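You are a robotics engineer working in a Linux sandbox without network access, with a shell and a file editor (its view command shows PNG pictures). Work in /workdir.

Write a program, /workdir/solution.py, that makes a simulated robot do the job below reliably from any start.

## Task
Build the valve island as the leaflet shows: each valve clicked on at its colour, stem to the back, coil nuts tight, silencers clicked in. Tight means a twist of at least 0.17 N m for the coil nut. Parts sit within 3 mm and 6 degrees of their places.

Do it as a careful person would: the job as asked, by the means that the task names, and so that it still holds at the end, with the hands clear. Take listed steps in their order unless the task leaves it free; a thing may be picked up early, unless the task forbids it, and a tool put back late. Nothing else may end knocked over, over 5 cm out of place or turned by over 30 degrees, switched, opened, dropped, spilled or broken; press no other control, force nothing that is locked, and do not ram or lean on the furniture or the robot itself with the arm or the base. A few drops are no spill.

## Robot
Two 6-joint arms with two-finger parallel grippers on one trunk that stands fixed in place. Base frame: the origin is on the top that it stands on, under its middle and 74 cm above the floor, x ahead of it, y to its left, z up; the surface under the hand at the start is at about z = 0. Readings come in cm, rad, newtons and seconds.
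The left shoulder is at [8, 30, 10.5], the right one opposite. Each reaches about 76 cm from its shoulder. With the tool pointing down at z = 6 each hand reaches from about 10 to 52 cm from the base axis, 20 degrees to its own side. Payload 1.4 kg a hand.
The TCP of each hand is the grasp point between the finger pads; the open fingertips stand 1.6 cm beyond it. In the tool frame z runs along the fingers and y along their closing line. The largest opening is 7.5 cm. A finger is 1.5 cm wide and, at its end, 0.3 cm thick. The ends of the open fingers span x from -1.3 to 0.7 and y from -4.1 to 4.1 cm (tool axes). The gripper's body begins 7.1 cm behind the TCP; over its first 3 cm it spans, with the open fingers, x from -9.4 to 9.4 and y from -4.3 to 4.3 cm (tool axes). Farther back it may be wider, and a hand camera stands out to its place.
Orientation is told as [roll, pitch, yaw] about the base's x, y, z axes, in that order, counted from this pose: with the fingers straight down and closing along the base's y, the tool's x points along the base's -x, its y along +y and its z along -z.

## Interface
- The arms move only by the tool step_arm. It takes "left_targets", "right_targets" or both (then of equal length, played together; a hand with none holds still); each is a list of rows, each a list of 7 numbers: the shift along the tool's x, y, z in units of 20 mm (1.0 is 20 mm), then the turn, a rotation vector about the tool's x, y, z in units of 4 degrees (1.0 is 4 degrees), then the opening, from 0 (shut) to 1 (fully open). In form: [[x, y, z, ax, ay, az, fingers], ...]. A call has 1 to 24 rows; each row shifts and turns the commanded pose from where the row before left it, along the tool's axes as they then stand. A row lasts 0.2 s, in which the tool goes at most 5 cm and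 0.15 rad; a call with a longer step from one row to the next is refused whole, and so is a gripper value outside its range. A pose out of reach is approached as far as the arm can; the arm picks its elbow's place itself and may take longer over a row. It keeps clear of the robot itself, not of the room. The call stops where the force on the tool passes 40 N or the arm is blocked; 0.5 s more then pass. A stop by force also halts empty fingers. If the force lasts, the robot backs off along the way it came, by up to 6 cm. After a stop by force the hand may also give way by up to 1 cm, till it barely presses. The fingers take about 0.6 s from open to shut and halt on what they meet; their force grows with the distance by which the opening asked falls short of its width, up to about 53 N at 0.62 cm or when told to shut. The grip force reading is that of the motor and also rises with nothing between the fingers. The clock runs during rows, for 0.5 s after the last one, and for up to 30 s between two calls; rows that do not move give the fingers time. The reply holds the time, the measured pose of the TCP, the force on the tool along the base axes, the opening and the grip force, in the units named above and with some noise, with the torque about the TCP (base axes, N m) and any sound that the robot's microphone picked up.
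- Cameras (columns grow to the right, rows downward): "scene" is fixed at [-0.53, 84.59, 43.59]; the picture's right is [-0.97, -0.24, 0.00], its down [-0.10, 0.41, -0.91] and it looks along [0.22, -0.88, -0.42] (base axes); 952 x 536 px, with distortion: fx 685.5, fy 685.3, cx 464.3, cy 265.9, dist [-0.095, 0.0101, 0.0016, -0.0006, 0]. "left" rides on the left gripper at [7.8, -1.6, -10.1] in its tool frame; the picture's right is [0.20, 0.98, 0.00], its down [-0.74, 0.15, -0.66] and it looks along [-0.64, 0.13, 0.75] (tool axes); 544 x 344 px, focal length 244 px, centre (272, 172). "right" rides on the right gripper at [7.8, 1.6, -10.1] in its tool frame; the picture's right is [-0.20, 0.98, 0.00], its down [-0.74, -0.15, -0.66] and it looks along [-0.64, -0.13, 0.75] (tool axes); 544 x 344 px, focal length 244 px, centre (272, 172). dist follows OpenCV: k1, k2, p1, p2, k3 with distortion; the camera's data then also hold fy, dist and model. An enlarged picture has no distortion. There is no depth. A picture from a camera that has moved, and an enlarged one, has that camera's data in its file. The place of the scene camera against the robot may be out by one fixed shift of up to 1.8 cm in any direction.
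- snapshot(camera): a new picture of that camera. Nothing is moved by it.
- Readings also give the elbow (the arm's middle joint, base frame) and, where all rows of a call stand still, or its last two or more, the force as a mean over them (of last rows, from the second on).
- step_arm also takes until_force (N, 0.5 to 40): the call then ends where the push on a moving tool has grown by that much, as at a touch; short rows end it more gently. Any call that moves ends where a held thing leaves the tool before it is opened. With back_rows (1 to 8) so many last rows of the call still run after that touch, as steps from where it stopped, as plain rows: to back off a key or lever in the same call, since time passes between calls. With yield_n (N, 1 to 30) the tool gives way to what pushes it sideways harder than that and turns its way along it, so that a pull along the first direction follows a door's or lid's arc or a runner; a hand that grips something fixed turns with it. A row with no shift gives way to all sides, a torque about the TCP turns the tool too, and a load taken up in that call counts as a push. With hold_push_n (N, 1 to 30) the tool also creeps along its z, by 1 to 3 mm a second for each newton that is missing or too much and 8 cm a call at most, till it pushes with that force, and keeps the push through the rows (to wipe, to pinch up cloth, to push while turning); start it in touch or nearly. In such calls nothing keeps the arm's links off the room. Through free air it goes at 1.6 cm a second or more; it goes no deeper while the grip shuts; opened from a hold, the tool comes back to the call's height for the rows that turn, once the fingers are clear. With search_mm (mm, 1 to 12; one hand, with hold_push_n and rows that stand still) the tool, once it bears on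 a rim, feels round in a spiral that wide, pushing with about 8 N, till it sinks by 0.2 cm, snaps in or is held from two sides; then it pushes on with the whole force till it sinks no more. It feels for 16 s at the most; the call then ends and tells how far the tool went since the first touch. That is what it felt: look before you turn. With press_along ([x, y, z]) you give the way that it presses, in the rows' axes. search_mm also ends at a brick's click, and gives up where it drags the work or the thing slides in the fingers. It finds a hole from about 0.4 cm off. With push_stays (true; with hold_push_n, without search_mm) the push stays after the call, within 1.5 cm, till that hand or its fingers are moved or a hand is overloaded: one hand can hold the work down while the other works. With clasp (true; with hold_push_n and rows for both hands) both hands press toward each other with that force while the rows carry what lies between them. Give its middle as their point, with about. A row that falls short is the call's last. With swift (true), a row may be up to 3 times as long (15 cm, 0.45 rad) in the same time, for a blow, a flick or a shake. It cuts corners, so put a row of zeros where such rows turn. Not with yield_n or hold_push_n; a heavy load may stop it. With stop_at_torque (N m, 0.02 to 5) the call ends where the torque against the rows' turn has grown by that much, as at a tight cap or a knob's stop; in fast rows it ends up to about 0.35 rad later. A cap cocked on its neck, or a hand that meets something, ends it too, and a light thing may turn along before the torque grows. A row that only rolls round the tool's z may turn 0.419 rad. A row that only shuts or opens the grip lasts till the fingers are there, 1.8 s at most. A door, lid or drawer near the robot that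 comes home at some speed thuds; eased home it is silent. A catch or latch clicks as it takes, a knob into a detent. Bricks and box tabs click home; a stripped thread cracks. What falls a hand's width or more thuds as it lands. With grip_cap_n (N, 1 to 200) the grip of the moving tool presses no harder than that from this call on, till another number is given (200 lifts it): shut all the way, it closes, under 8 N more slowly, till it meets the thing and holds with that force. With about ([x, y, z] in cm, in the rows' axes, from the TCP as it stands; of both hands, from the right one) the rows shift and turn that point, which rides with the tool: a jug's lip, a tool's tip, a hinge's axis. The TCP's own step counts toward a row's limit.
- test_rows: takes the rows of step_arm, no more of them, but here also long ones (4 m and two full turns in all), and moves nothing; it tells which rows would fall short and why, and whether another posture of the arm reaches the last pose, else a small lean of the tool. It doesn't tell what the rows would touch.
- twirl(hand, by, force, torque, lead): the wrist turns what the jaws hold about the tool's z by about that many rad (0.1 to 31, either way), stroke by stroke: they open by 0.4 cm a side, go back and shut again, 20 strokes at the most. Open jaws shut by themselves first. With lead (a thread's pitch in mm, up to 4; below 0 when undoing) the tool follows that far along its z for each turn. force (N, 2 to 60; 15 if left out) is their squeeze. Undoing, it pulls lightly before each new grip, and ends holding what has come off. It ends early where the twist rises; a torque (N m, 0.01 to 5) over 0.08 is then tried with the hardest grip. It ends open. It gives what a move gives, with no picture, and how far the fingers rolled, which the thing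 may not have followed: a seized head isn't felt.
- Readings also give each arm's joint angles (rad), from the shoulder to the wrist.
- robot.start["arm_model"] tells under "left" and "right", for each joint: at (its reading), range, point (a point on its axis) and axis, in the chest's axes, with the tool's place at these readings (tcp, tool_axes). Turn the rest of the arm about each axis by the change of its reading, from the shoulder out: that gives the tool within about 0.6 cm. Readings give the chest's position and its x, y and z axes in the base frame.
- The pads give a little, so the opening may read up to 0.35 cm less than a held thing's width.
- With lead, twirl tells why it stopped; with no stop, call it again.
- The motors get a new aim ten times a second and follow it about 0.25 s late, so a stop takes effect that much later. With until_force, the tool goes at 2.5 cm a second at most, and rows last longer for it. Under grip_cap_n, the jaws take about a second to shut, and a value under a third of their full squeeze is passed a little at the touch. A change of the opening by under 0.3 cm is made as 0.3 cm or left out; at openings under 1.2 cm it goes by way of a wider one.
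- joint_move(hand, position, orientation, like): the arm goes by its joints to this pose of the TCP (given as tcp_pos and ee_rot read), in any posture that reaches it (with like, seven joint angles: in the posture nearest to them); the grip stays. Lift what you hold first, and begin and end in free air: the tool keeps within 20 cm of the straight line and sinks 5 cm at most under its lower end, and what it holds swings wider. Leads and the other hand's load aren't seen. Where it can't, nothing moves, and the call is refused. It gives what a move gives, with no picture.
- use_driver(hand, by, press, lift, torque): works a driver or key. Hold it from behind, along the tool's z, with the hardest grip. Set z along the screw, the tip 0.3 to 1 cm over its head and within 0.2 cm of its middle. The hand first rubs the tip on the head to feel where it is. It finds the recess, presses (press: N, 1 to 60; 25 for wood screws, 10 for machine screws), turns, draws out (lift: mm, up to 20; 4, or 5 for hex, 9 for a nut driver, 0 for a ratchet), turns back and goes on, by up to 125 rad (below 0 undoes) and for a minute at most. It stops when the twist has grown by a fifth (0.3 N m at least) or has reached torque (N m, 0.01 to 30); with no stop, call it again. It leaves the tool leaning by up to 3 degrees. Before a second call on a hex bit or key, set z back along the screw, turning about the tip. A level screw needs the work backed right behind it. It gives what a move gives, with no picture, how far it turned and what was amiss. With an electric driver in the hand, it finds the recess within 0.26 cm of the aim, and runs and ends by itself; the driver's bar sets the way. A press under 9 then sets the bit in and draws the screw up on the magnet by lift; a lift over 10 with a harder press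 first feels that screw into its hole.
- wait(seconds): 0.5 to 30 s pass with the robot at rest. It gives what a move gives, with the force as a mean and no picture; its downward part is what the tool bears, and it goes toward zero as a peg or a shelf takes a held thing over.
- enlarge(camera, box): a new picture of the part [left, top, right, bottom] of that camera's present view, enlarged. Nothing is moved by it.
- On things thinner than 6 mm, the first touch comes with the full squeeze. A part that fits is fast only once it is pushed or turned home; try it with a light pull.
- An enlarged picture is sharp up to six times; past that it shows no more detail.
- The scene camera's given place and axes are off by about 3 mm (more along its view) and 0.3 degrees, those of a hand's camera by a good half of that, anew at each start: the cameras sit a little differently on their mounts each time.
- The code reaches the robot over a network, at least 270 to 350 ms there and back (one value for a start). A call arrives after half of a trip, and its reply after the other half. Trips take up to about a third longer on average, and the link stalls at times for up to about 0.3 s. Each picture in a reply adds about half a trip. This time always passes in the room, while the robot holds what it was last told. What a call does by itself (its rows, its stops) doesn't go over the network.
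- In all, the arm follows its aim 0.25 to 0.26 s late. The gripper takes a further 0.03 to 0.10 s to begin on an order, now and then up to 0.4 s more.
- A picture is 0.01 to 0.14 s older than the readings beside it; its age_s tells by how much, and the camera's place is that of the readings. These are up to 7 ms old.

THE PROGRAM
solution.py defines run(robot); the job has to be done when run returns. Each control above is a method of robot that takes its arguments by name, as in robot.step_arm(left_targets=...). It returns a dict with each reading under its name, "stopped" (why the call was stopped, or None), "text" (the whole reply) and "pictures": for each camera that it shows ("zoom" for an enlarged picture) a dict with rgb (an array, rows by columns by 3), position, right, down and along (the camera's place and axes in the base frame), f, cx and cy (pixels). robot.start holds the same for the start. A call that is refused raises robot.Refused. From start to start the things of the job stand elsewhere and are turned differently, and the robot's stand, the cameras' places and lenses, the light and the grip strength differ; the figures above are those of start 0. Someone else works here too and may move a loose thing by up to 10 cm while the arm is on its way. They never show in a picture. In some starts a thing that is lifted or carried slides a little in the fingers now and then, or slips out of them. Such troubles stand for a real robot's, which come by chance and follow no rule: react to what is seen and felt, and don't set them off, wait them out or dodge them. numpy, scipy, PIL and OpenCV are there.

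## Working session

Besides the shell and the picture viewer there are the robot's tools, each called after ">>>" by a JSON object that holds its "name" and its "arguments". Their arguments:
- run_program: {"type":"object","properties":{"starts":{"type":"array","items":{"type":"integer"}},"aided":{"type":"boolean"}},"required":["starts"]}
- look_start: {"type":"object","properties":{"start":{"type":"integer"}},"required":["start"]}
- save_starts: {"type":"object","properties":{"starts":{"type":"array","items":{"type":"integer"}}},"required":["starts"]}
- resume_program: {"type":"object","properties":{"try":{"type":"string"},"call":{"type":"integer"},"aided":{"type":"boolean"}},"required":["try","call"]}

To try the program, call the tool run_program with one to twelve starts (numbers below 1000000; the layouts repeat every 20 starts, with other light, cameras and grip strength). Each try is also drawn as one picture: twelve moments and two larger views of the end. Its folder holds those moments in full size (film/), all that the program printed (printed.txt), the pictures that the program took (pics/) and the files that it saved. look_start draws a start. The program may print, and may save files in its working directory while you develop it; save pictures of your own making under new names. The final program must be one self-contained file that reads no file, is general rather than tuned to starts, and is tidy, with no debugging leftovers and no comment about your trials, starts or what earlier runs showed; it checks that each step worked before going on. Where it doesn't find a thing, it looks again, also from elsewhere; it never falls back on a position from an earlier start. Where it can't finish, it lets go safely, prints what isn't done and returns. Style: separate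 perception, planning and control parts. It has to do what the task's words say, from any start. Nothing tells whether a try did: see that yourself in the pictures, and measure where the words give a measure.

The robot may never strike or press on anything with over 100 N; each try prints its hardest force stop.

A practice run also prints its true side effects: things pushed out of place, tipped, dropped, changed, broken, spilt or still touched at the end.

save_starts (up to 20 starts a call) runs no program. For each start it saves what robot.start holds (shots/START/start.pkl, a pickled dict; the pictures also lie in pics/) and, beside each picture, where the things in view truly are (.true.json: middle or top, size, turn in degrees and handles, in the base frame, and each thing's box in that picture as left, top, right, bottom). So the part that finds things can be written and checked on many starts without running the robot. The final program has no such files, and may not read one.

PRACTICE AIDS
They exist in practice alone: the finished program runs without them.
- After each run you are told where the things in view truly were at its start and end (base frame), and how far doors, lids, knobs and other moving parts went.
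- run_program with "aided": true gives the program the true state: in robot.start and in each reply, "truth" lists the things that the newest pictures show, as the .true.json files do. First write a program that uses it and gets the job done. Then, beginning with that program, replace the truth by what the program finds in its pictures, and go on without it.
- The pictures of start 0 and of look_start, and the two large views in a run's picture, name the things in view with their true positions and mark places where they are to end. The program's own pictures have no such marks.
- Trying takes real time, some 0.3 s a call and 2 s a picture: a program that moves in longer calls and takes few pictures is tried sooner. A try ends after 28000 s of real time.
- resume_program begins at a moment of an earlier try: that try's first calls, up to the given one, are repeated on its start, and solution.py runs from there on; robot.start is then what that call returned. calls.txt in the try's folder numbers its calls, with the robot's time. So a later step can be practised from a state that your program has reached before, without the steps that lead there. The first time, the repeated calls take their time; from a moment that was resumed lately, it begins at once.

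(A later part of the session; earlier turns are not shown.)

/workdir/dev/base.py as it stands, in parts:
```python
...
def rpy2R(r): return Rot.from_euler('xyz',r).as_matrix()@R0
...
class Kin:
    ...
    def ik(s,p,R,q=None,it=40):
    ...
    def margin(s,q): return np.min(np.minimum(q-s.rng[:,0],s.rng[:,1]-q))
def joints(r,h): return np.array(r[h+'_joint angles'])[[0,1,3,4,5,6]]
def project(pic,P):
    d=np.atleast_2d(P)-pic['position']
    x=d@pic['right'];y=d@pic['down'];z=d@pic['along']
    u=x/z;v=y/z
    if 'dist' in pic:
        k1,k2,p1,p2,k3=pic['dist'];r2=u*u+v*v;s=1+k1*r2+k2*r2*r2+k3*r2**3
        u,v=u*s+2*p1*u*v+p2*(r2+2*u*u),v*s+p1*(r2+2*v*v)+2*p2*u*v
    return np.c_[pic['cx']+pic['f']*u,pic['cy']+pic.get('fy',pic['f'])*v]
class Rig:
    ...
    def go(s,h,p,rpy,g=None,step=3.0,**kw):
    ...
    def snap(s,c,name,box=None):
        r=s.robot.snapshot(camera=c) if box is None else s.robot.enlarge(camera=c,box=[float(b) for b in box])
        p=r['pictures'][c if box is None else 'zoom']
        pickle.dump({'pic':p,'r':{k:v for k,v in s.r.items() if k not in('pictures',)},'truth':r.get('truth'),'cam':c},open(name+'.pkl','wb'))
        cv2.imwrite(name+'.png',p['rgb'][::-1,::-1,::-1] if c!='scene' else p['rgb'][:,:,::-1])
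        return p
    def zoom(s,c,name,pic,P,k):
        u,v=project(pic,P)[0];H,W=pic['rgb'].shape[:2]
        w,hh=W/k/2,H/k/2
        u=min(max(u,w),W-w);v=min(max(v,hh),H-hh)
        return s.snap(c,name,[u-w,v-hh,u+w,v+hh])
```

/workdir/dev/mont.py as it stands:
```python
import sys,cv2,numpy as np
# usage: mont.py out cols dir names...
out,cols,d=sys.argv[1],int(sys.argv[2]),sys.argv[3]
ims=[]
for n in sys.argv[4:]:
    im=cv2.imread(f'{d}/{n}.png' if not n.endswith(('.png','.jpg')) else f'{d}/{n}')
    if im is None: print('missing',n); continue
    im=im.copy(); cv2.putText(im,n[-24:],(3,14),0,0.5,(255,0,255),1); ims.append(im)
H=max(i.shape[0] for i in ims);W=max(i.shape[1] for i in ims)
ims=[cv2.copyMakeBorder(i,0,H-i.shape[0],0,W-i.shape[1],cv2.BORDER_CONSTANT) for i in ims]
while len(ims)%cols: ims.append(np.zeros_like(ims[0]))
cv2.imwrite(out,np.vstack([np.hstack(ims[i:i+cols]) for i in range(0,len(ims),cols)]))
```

View /workdir/v/a.png

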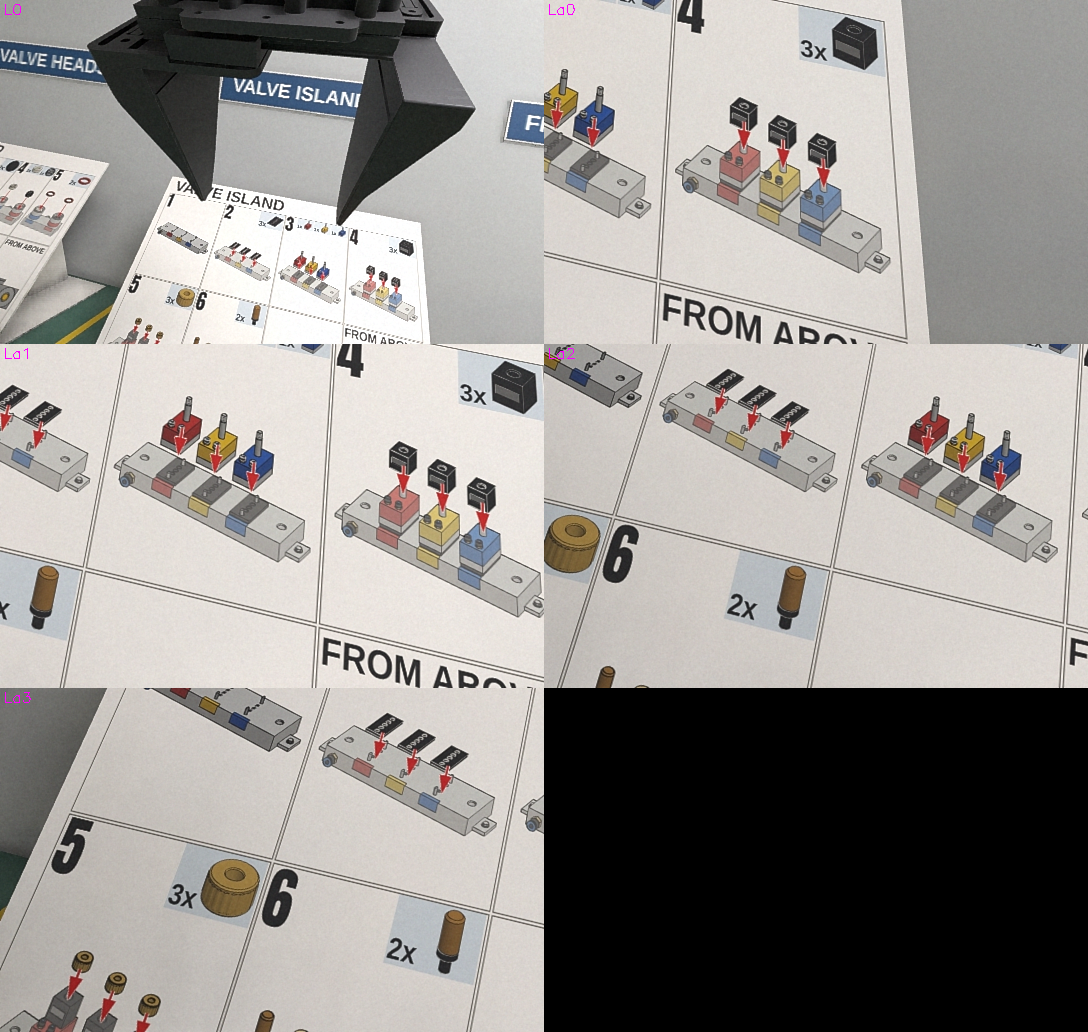

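View /workdir/v/b.png

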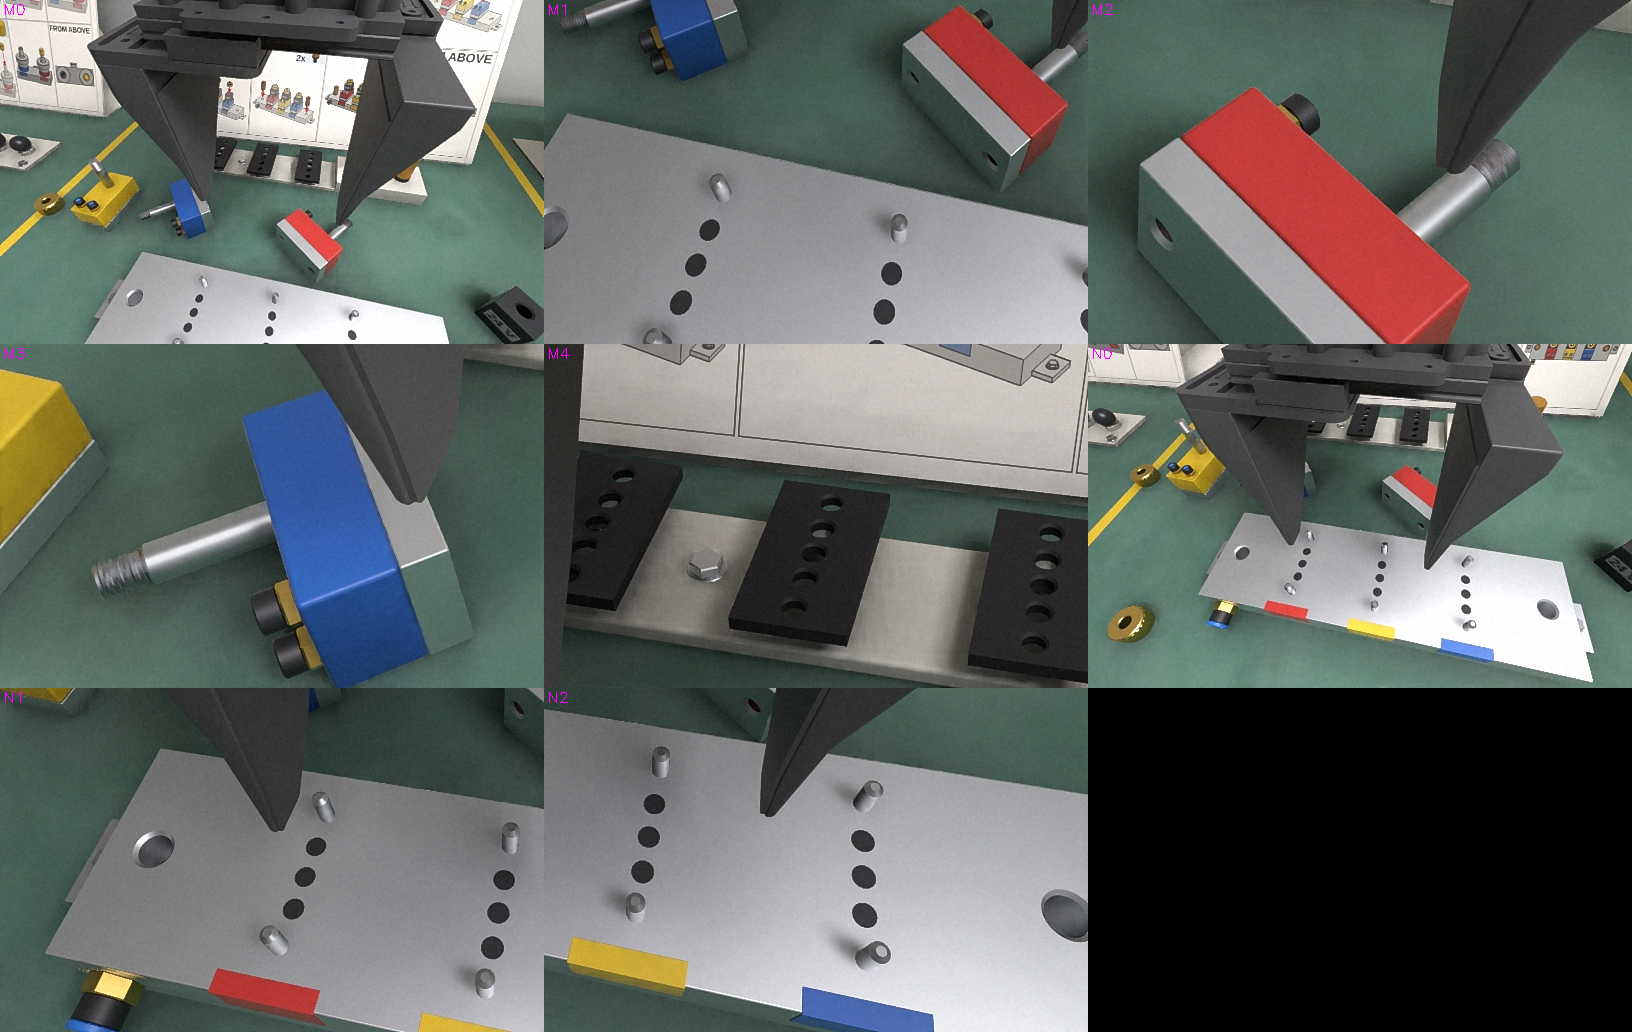

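```bash
cd /workdir; python3 dev/mont.py v/a.png 2 runs/004_start0 S1 S2 S3 S4
```

```text
(no output)
```

View /workdir/v/a.png

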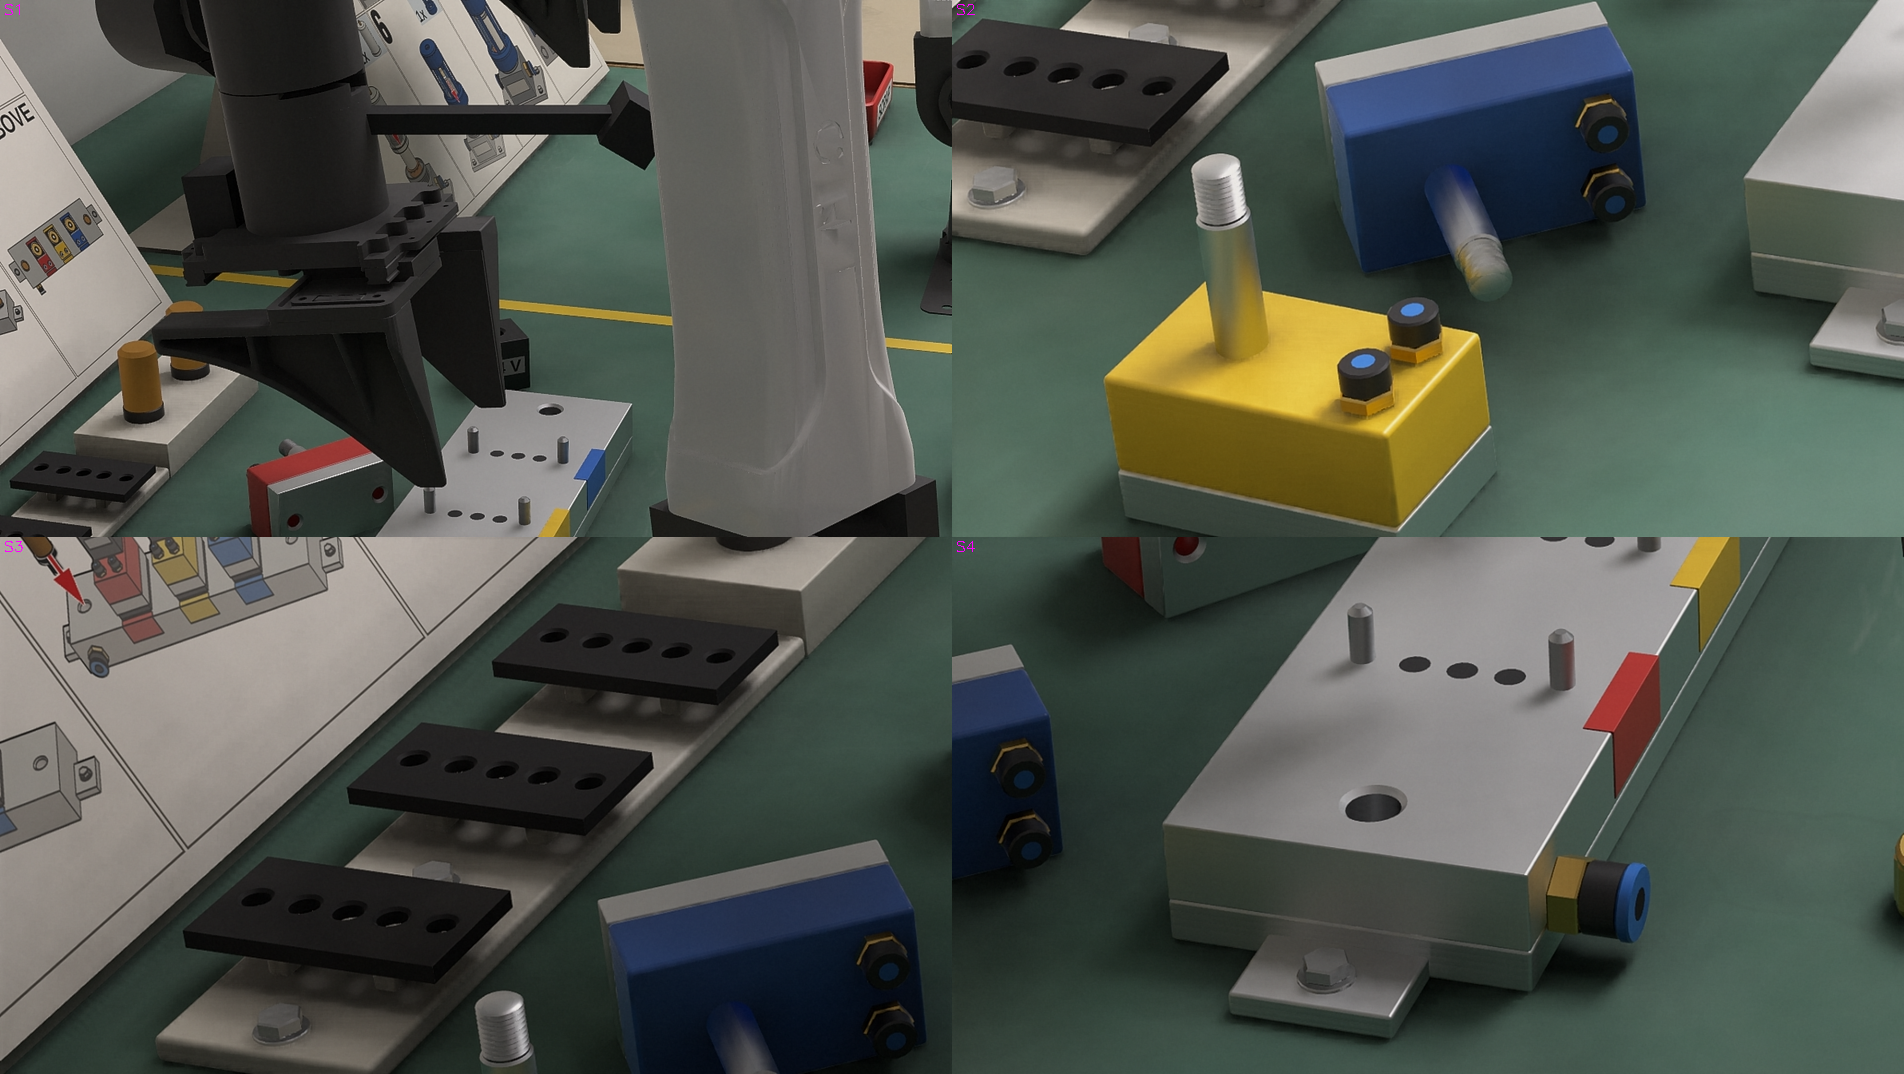

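```bash
cd /workdir; cat > dev/m1.py <<'EOF'
from base import *
from scipy.optimize import least_squares
L=lambda n:pickle.load(open(f'../runs/004_start0/{n}.pkl','rb'))['pic']
def ray(p,u,v): return p['along']+(u-p['cx'])/p['f']*p['right']+(v-p['cy'])/p['f']*p['down']
S2,S3,S4,S1=L('S2'),L('S3'),L('S4'),L('S1')
# calibrate camera shift with gasket centres
obs=[(S3,349,910-536,[43.2,23.8,1.8]),(S3,502,770-536,[43.2,17.8,1.8]),(S3,636,646-536,[43.2,11.8,1.8])]
for p,u,v,P in obs: print(project(p,P),u,v)
def bp(p,u,v,z,sh=0):
    d=ray(p,u,v);o=p['position']+sh;return o+d*(z-o[2])/d[2]
def f(sh): return np.concatenate([(bp(p,u,v,P[2],sh)-P)[:2] for p,u,v,P in obs]+[sh*0.02])
sh=least_squares(f,np.zeros(3)).x;print(sh,f(sh))
def vert(p,a,b,z):
    A=bp(p,*a,z,sh);d=ray(p,*b);o=p['position']+sh;t=np.linalg.norm((A-o)[:2])/np.linalg.norm(d[:2]);return A.round(2),round((o+t*d)[2],2)
print('gasket holes',[bp(S3,u,v-536,1.8,sh).round(2) for u,v in[(258,897),(304,904),(349,910),(392,917),(440,923)]])
print('manifold corner',vert(S4,(1173-952,938-536),(1165-952,825-536),0),vert(S4,(1533-952,990-536),(1529-952,875-536),0))
for n,(u,v) in dict(hole=(1373,803),pin1=(1361,658),d1=(1415,664),d2=(1462,670),d3=(1510,676),pin2=(1562,684),t1=(1584,728),t2=(1613,732),t3=(1659,655),t4=(1630,652),y1=(1672,585)).items(): print(n,bp(S4,u-952,v-536,2.0,sh).round(2))
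print('pin',vert(S4,(1361-952,658-536),(1360-952,605-536),2.0))
print('valve',vert(S2,(1122-952,516),(1106-952,378),0),vert(S2,(1122-952,516),(1118-952,470),0))
for n,(u,v) in dict(c1=(1106,378),c2=(1388,434),c3=(1479,333),stem=(1240,345),f1=(1366,403),f2=(1416,350)).items(): print(n,bp(S2,u-952,v,2.4,sh).round(2))
print(vert(S2,(1240-952,345),(1223-952,215),2.4),vert(S2,(1240-952,345),(1216-952,168),2.4),vert(S2,(1366-952,403),(1364-952,361),2.4))
EOF
cd dev; python3 m1.py
```

```text
[[376.79431659 363.36798118]] 349 374
[[528.31485251 223.48112505]] 502 234
[[662.25031003  99.82917279]] 636 110
[-0.67917526 -0.02042392  0.33201708] [-0.00427451 -0.00169562 -0.01116294  0.00048159  0.01570912  0.00122221
 -0.01358351 -0.00040848  0.00664034]
gasket holes [array([45.28, 23.79,  1.8 ]), array([44.21, 23.81,  1.8 ]), array([43.2, 23.8,  1.8]), array([42.2 , 23.83,  1.8 ]), array([41.13, 23.81,  1.8 ])]
manifold corner (array([27.79, 25.18,  0.  ]), np.float64(2.51)) (array([20.64, 25.15,  0.  ]), np.float64(2.52))
hole [24.58 22.77  2.  ]
pin1 [26.75 17.7   2.  ]
d1 [25.6  17.66  2.  ]
d2 [24.6  17.66  2.  ]
d3 [23.59 17.65  2.  ]
pin2 [22.47 17.69  2.  ]
t1 [21.52 19.2   2.  ]
t2 [20.92 19.2   2.  ]
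t3 [20.92 16.13  2.  ]
t4 [21.53 16.16  2.  ]
y1 [21.51 13.29  2.  ]
pin (array([26.75, 17.7 ,  2.  ]), np.float64(3.23))
valve (array([35.85, 34.35,  0.  ]), np.float64(2.9)) (array([35.85, 34.35,  0.  ]), np.float64(0.97))
c1 [36.2  33.66  2.4 ]
c2 [30.61 33.96  2.4 ]
c3 [30.47 30.83  2.4 ]
stem [34.42 32.19  2.4 ]
f1 [31.41 33.23  2.4 ]
f2 [31.31 31.58  2.4 ]
(array([34.42, 32.19,  2.4 ]), np.float64(5.12)) (array([34.42, 32.19,  2.4 ]), np.float64(6.09)) (array([31.41, 33.23,  2.4 ]), np.float64(3.27))
```

```bash
cd /workdir; cat dev/base.py > solution.py; cat >> solution.py <<'EOF'
def run(robot):
    G=Rig(robot); h='left'
    T=robot.start['truth']
    gs=sorted([t['centre'] for t in T if t['name']=='black gasket'],key=lambda c:c[1])
    sc=robot.start['pictures']['scene']
    G.snap('scene','S0')
    c=np.array([gs[0][0]-19,gs[0][1]+1.5,2])
    G.zoom('scene','SM',sc,c,3)
    for i,dy in enumerate([-8,0,8]): G.zoom('scene','SM%d'%i,sc,c+[0,dy,0],6)
    seen=set()
    for t in T:
        k=(t['name'].split()[-1],t['tilt']>45)
        if k in seen or k[0] not in('valve','coil','nut','silencer') : continue
        seen.add(k)
        G.zoom('scene','O_%s%d'%k,sc,t['centre'],6)
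EOF
```

```text
(no output)
```

>>> {"name": "run_program", "arguments": {"starts": [4,6], "aided": true}}

```text
start 4: the program ran to its end; ended at 6 s after 11 calls; force stops 0; side effects: none; picture: runs/005_start4/film.png
truly, at the start (base frame, cm): black gasket middle [48.2, 8.8, 1.6], turned -90.0 degrees; solenoid coil middle [20.8, -19.3, 1.4], turned -161.0 degrees; black gasket middle [48.2, 2.8, 1.6], turned -90.0 degrees; solenoid coil middle [32.8, -20.3, 1.4], turned 30.0 degrees; black gasket middle [48.2, -3.2, 1.6], turned -90.0 degrees; solenoid coil middle [42.1, -26.4, 1.4], turned 125.0 degrees; red valve middle [38.4, -4.1, 1.6], turned -153.0 degrees; coil nut middle [34.0, 13.5, 0.7], turned -25.0 degrees; yellow valve middle [40.3, 11.3, 3.4], turned -63.0 degrees; coil nut middle [28.4, 18.7, 0.7], turned -129.0 degrees; blue valve middle [38.9, 4.5, 3.4], turned -88.0 degrees; coil nut middle [43.9, 28.0, 0.7], turned 165.0 degrees; silencer middle [48.2, -9.2, 2.9], turned -90.0 degrees; silencer middle [49.1, -22.2, 0.9], turned 90.0 degrees; valve ball middle [43.7, 36.0, 2.1], turned -90.0 degrees; valve ball middle [43.7, 40.4, 2.1], turned -90.0 degrees
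truly, at the end (base frame, cm): black gasket middle [48.2, 8.8, 1.6], turned -90.0 degrees; solenoid coil middle [20.8, -19.3, 1.4], turned -161.0 degrees; black gasket middle [48.2, 2.8, 1.6], turned -90.0 degrees; solenoid coil middle [32.8, -20.3, 1.4], turned 30.0 degrees; black gasket middle [48.2, -3.2, 1.6], turned -90.0 degrees; solenoid coil middle [42.1, -26.4, 1.4], turned 125.0 degrees; red valve middle [38.4, -4.1, 1.6], turned -153.0 degrees; coil nut middle [34.0, 13.5, 0.7], turned -25.0 degrees; yellow valve middle [40.3, 11.3, 3.4], turned -63.0 degrees; coil nut middle [28.4, 18.7, 0.7], turned -129.0 degrees; blue valve middle [38.9, 4.5, 3.4], turned -88.0 degrees; coil nut middle [43.9, 28.0, 0.7], turned 165.0 degrees; silencer middle [48.2, -9.2, 2.9], turned -90.0 degrees; silencer middle [49.1, -22.2, 0.9], turned 90.0 degrees; valve ball middle [43.7, 36.0, 2.1], turned -90.0 degrees; valve ball middle [43.7, 40.4, 2.1], turned -90.0 degrees

start 6: the program ran to its end; ended at 5 s after 10 calls; force stops 0; side effects: none; picture: runs/005_start6/film.png
truly, at the start (base frame, cm): black gasket middle [48.2, 8.8, 1.6], turned -90.0 degrees; solenoid coil middle [20.2, -25.5, 1.4], turned -59.0 degrees; black gasket middle [48.2, 2.8, 1.6], turned -90.0 degrees; solenoid coil middle [31.3, -20.5, 1.4], turned -105.0 degrees; black gasket middle [48.2, -3.2, 1.6], turned -90.0 degrees; solenoid coil middle [38.4, -18.9, 1.4], turned -68.0 degrees; red valve middle [39.7, -6.3, 1.6], turned -64.0 degrees; coil nut middle [13.3, 12.0, 0.7], turned -121.0 degrees; yellow valve middle [39.0, 13.9, 1.6], turned -8.0 degrees; coil nut middle [21.8, 19.5, 0.7], turned 11.0 degrees; blue valve middle [40.8, 4.1, 3.4], turned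 -100.0 degrees; coil nut middle [41.0, 26.6, 0.7], turned -20.0 degrees; silencer middle [44.1, -19.0, 0.9], turned -86.0 degrees; silencer middle [50.3, -19.1, 0.9], turned -39.0 degrees; valve ball middle [43.7, 36.0, 2.1], turned -90.0 degrees; valve ball middle [43.7, 40.4, 2.1], turned -90.0 degrees
truly, at the end (base frame, cm): black gasket middle [48.2, 8.8, 1.6], turned -90.0 degrees; solenoid coil middle [20.2, -25.5, 1.4], turned -59.0 degrees; black gasket middle [48.2, 2.8, 1.6], turned -90.0 degrees; solenoid coil middle [31.3, -20.5, 1.4], turned -105.0 degrees; black gasket middle [48.2, -3.2, 1.6], turned -90.0 degrees; solenoid coil middle [38.4, -18.9, 1.4], turned -68.0 degrees; red valve middle [39.7, -6.3, 1.6], turned -64.0 degrees; coil nut middle [13.3, 12.0, 0.7], turned -121.0 degrees; yellow valve middle [39.0, 13.9, 1.6], turned -8.0 degrees; coil nut middle [21.8, 19.5, 0.7], turned 11.0 degrees; blue valve middle [40.8, 4.1, 3.4], turned -100.0 degrees; coil nut middle [41.0, 26.6, 0.7], turned -20.0 degrees; silencer middle [44.1, -19.0, 0.9], turned -86.0 degrees; silencer middle [50.3, -19.1, 0.9], turned -39.0 degrees; valve ball middle [43.7, 36.0, 2.1], turned -90.0 degrees; valve ball middle [43.7, 40.4, 2.1], turned -90.0 degrees
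```

```bash
cd /workdir; ls runs/005_start*/*.png | tr '\n' ' '; python3 dev/mont.py v/a.png 2 runs 005_start4/SM 005_start4/O_silencer1 005_start6/O_coil0 005_start6/O_silencer1
```

```text
runs/005_start4/O_coil0.png runs/005_start4/O_nut0.png runs/005_start4/O_silencer0.png runs/005_start4/O_silencer1.png runs/005_start4/O_valve0.png runs/005_start4/O_valve1.png runs/005_start4/S0.png runs/005_start4/SM.png runs/005_start4/SM0.png runs/005_start4/SM1.png runs/005_start4/SM2.png runs/005_start4/film.png runs/005_start6/O_coil0.png runs/005_start6/O_nut0.png runs/005_start6/O_silencer1.png runs/005_start6/O_valve0.png runs/005_start6/O_valve1.png runs/005_start6/S0.png runs/005_start6/SM.png runs/005_start6/SM0.png runs/005_start6/SM1.png runs/005_start6/SM2.png runs/005_start6/film.png 
```

View /workdir/v/a.png

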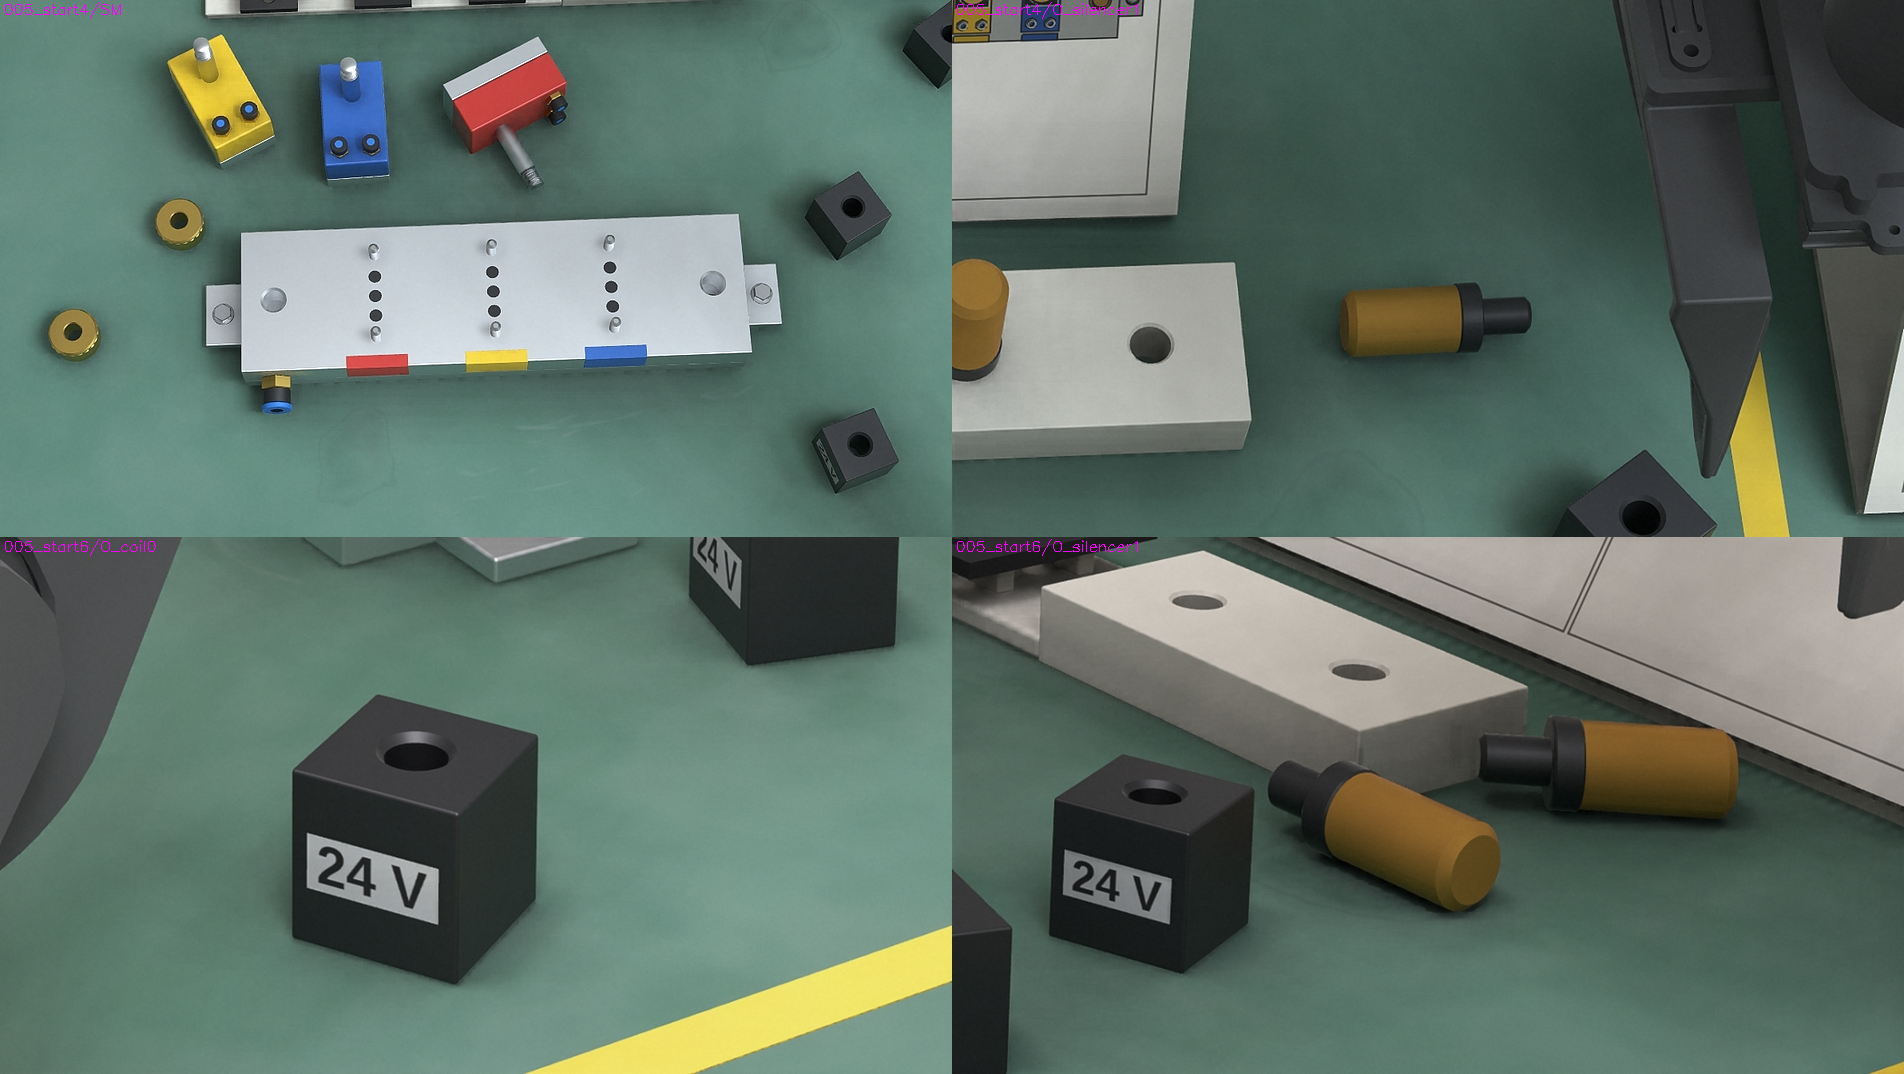

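```bash
cd /workdir; cat > dev/m2.py <<'EOF'
from base import *
from scipy.optimize import least_squares
L=lambda n:pickle.load(open(f'../runs/{n}.pkl','rb'))['pic']
def ray(p,u,v): return p['along']+(u-p['cx'])/p['f']*p['right']+(v-p['cy'])/p['f']*p['down']
def bp(p,u,v,z,sh=0):
    d=ray(p,u,v);o=p['position']+sh;return o+d*(z-o[2])/d[2]
SM=L('005_start4/SM');SS=L('005_start4/O_silencer1')
obs=[(SM,179,219,[34,13.5,1.3]),(SM,73,330,[28.4,18.7,1.3]),(SM,853,206,[32.8,-20.3,2.8]),(SM,860,443,[20.8,-19.3,2.8]),(SS,1642-952,514,[42.1,-26.4,2.8])]
def f(sh): return np.concatenate([(bp(p,u,v,P[2],sh)-P)[:2] for p,u,v,P in obs]+[sh*0.002])
sh=least_squares(f,np.zeros(3)).x;print(sh,f(sh).round(2),SM['position'])
g=cv2.cvtColor(SM['rgb'],cv2.COLOR_RGB2GRAY)
n,lab,st,ce=cv2.connectedComponentsWithStats((g<120).astype(np.uint8))
D=[]
for i in range(n):
    if 60<st[i,4]<200 and 350<ce[i,0]<640 and 255<ce[i,1]<325: D.append(bp(SM,*(ce[i]+.5),2.5,sh)); print(D[-1].round(3),2*np.sqrt(st[i,4]/np.pi)*np.linalg.norm(D[-1]-SM['position'])/SM['f'])
c=np.mean(D,0);print('c',c)
for nme,(u,v) in dict(c1=(241,233),c2=(739,214),c3=(752,352),c4=(242,372),h1=(273.5,299.5),h2=(712.5,283),r1=(346,357),r2=(408,355),y1=(466,352),y2=(527,350),b1=(585,347),b2=(646,345)).items(): print(nme,(bp(SM,u,v,2.5,sh)-c).round(2))
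for nme,(u,v) in dict(e1=(206,285),e2=(206,346),e3=(776,264),e4=(781,323)).items(): print(nme,(bp(SM,u,v,.4,sh)-c).round(2))
for nme,(u,v) in dict(top=(1343,323),col1=(1460,319),col2=(1480,318),tip=(1531,315),a=(1410,287),b=(1410,355),c=(1470,283),d=(1470,352),e=(1505,298),f=(1505,333)).items(): print(nme,(bp(SS,u-952,v,.9,sh)).round(2))
for nme,(u,v) in dict(c1=(1235,263),c2=(1251,420),h=(1151,345),ha=(1129,345),hb=(1174,345)).items(): print(nme,(bp(SS,u-952,v,1.8,sh)).round(2))
print(bp(SS,1242-952,449,0,sh))
EOF
cd dev; python3 m2.py; cd ..; python3 -c "
import cv2,numpy as np
a=cv2.imread('runs/005_start6/O_nut0.png')[168:368,376:576]
b=cv2.imread('runs/005_start4/O_nut0.png')[168:368,376:576]
c=cv2.imread('runs/005_start6/O_valve1.png')[68:468,226:726]
cv2.imwrite('v/a.png',np.hstack([cv2.resize(a,None,fx=2,fy=2),cv2.resize(b,None,fx=2,fy=2),c]))"
```

```text
[1.22141097 0.39213885 0.47570231] [-0.1  -0.   -0.15 -0.02  0.07  0.02  0.07  0.01  0.11 -0.01  0.    0.
  0.  ] [-0.68  1.26 93.76]
[30.165 -7.981  2.5  ] 0.5979029526407941
[30.139 -2.152  2.5  ] 0.6084132960109947
[30.101  3.648  2.5  ] 0.600426914002073
[29.16  -7.977  2.5  ] 0.6114340695920292
[29.141 -2.162  2.5  ] 0.6038755228971108
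[29.113  3.652  2.5  ] 0.6036262794325511
[28.161 -7.983  2.5  ] 0.6044060639530744
[28.137 -2.164  2.5  ] 0.6145692963439068
[28.103  3.645  2.5  ] 0.5991307967705594
c [29.13563747 -2.16383831  2.5       ]
c1 [ 3.49 12.41 -0.  ]
c2 [  3.61 -12.45  -0.  ]
c3 [ -3.52 -12.44  -0.  ]
c4 [-3.65 12.37 -0.  ]
h1 [-0.03 10.82 -0.  ]
h2 [  0.06 -10.82  -0.  ]
r1 [-3.08  7.31 -0.  ]
r2 [-3.08  4.3  -0.  ]
y1 [-3.03  1.47 -0.  ]
y2 [-3.04 -1.5  -0.  ]
b1 [-2.98 -4.33 -0.  ]
b2 [-2.99 -7.31 -0.  ]
e1 [ 1.51 14.38 -2.1 ]
e2 [-1.68 14.36 -2.1 ]
e3 [  1.6  -14.45  -2.1 ]
e4 [ -1.5 -14.4  -2.1]
top [ 49.07 -19.58   0.9 ]
col1 [ 49.08 -22.78   0.9 ]
col2 [ 49.09 -23.33   0.9 ]
tip [ 49.13 -24.73   0.9 ]
a [ 50.1  -21.52   0.9 ]
b [ 48.03 -21.3    0.9 ]
c [ 50.17 -23.18   0.9 ]
d [ 48.06 -22.94   0.9 ]
e [ 49.67 -24.08   0.9 ]
f [ 48.61 -23.96   0.9 ]
c1 [ 50.52 -16.63   1.8 ]
c2 [ 45.79 -16.63   1.8 ]
h [ 48.12 -14.14   1.8 ]
ha [ 48.14 -13.55   1.8 ]
hb [ 48.1  -14.76   1.8 ]
[ 45.80513615 -16.65903024   0.        ]
```

View /workdir/v/a.png

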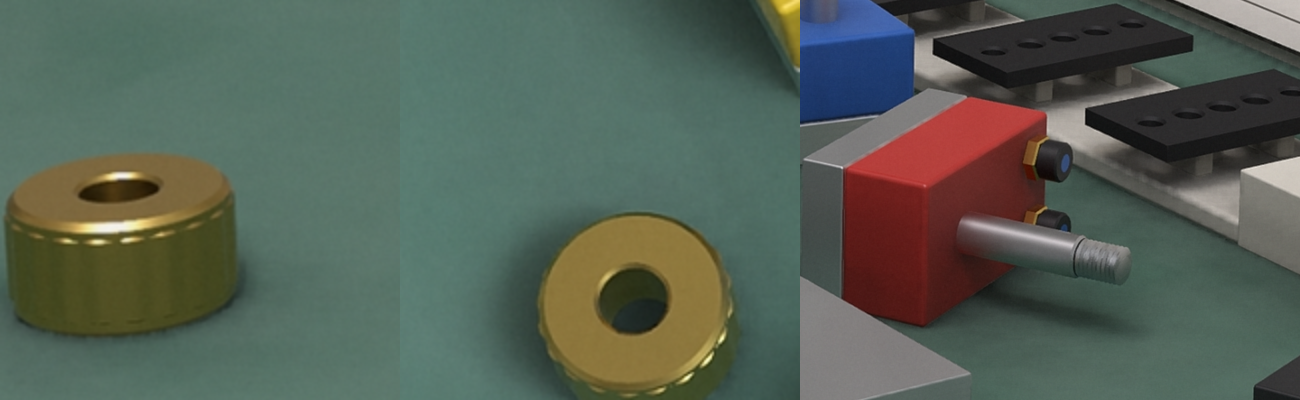

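```bash
cd /workdir; cat dev/base.py > solution.py; cat >> solution.py <<'EOF'
def run(robot):
    G=Rig(robot)
    T=robot.start['truth']
    gs=sorted([t['centre'] for t in T if t['name']=='black gasket'],key=lambda c:c[1])
    c=np.array([gs[0][0]-19,gs[0][1]+1.0,2.5])
    sc=robot.start['pictures']['scene']
    G.zoom('scene','SM',sc,c,3)
    rng=np.random.default_rng(1)
    for h in('left','right'):
        K=Kin(robot.start['arm_model'][h]); home=G.cmd[h]
        sg=1 if h=='left' else -1
        G.go(h,[28,sg*25,12],[0,0,0])
        q=joints(G.r,h);n=0
        while n<30:
            yaw=-sg*rng.uniform(-0.6,2.0); pitch=rng.uniform(-0.6,0.5); roll=rng.uniform(-.3,.3)
            if n<8: yaw,pitch,roll=rng.normal(0,.03,3)
            R=Rot.from_euler('z',yaw).as_matrix()@rpy2R([roll,pitch,0])
            look=R@np.array([-0.5,0.13*sg,0.86]);cam=R@np.array([7.8,-1.6*sg,-10.1])
            tgt=c+[0,rng.uniform(-3,7)*sg,0]
            p=tgt-look*rng.uniform(17,26)-cam
            if p[2]<9 or p[2]+cam[2]<12: continue
            ok=True;p0,Ra=G.cmd[h];qq=q.copy()
            for t in np.linspace(0.2,1,5):
                Rt=Ra@Rot.from_rotvec(t*Rot.from_matrix(Ra.T@R).as_rotvec()).as_matrix()
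                qq,o=K.ik(p0+t*(p-p0),Rt,qq); ok=ok and o and K.margin(qq)>0.03
            if not ok: continue
            q=qq
            G.go(h,p,R)
            G.r=robot.wait(seconds=0.5)
            G.snap(h,'%s%02d'%(h[0],n));n+=1
        G.go(h,[28,sg*25,12],[0,0,0])
EOF
```

```text
(no output)
```

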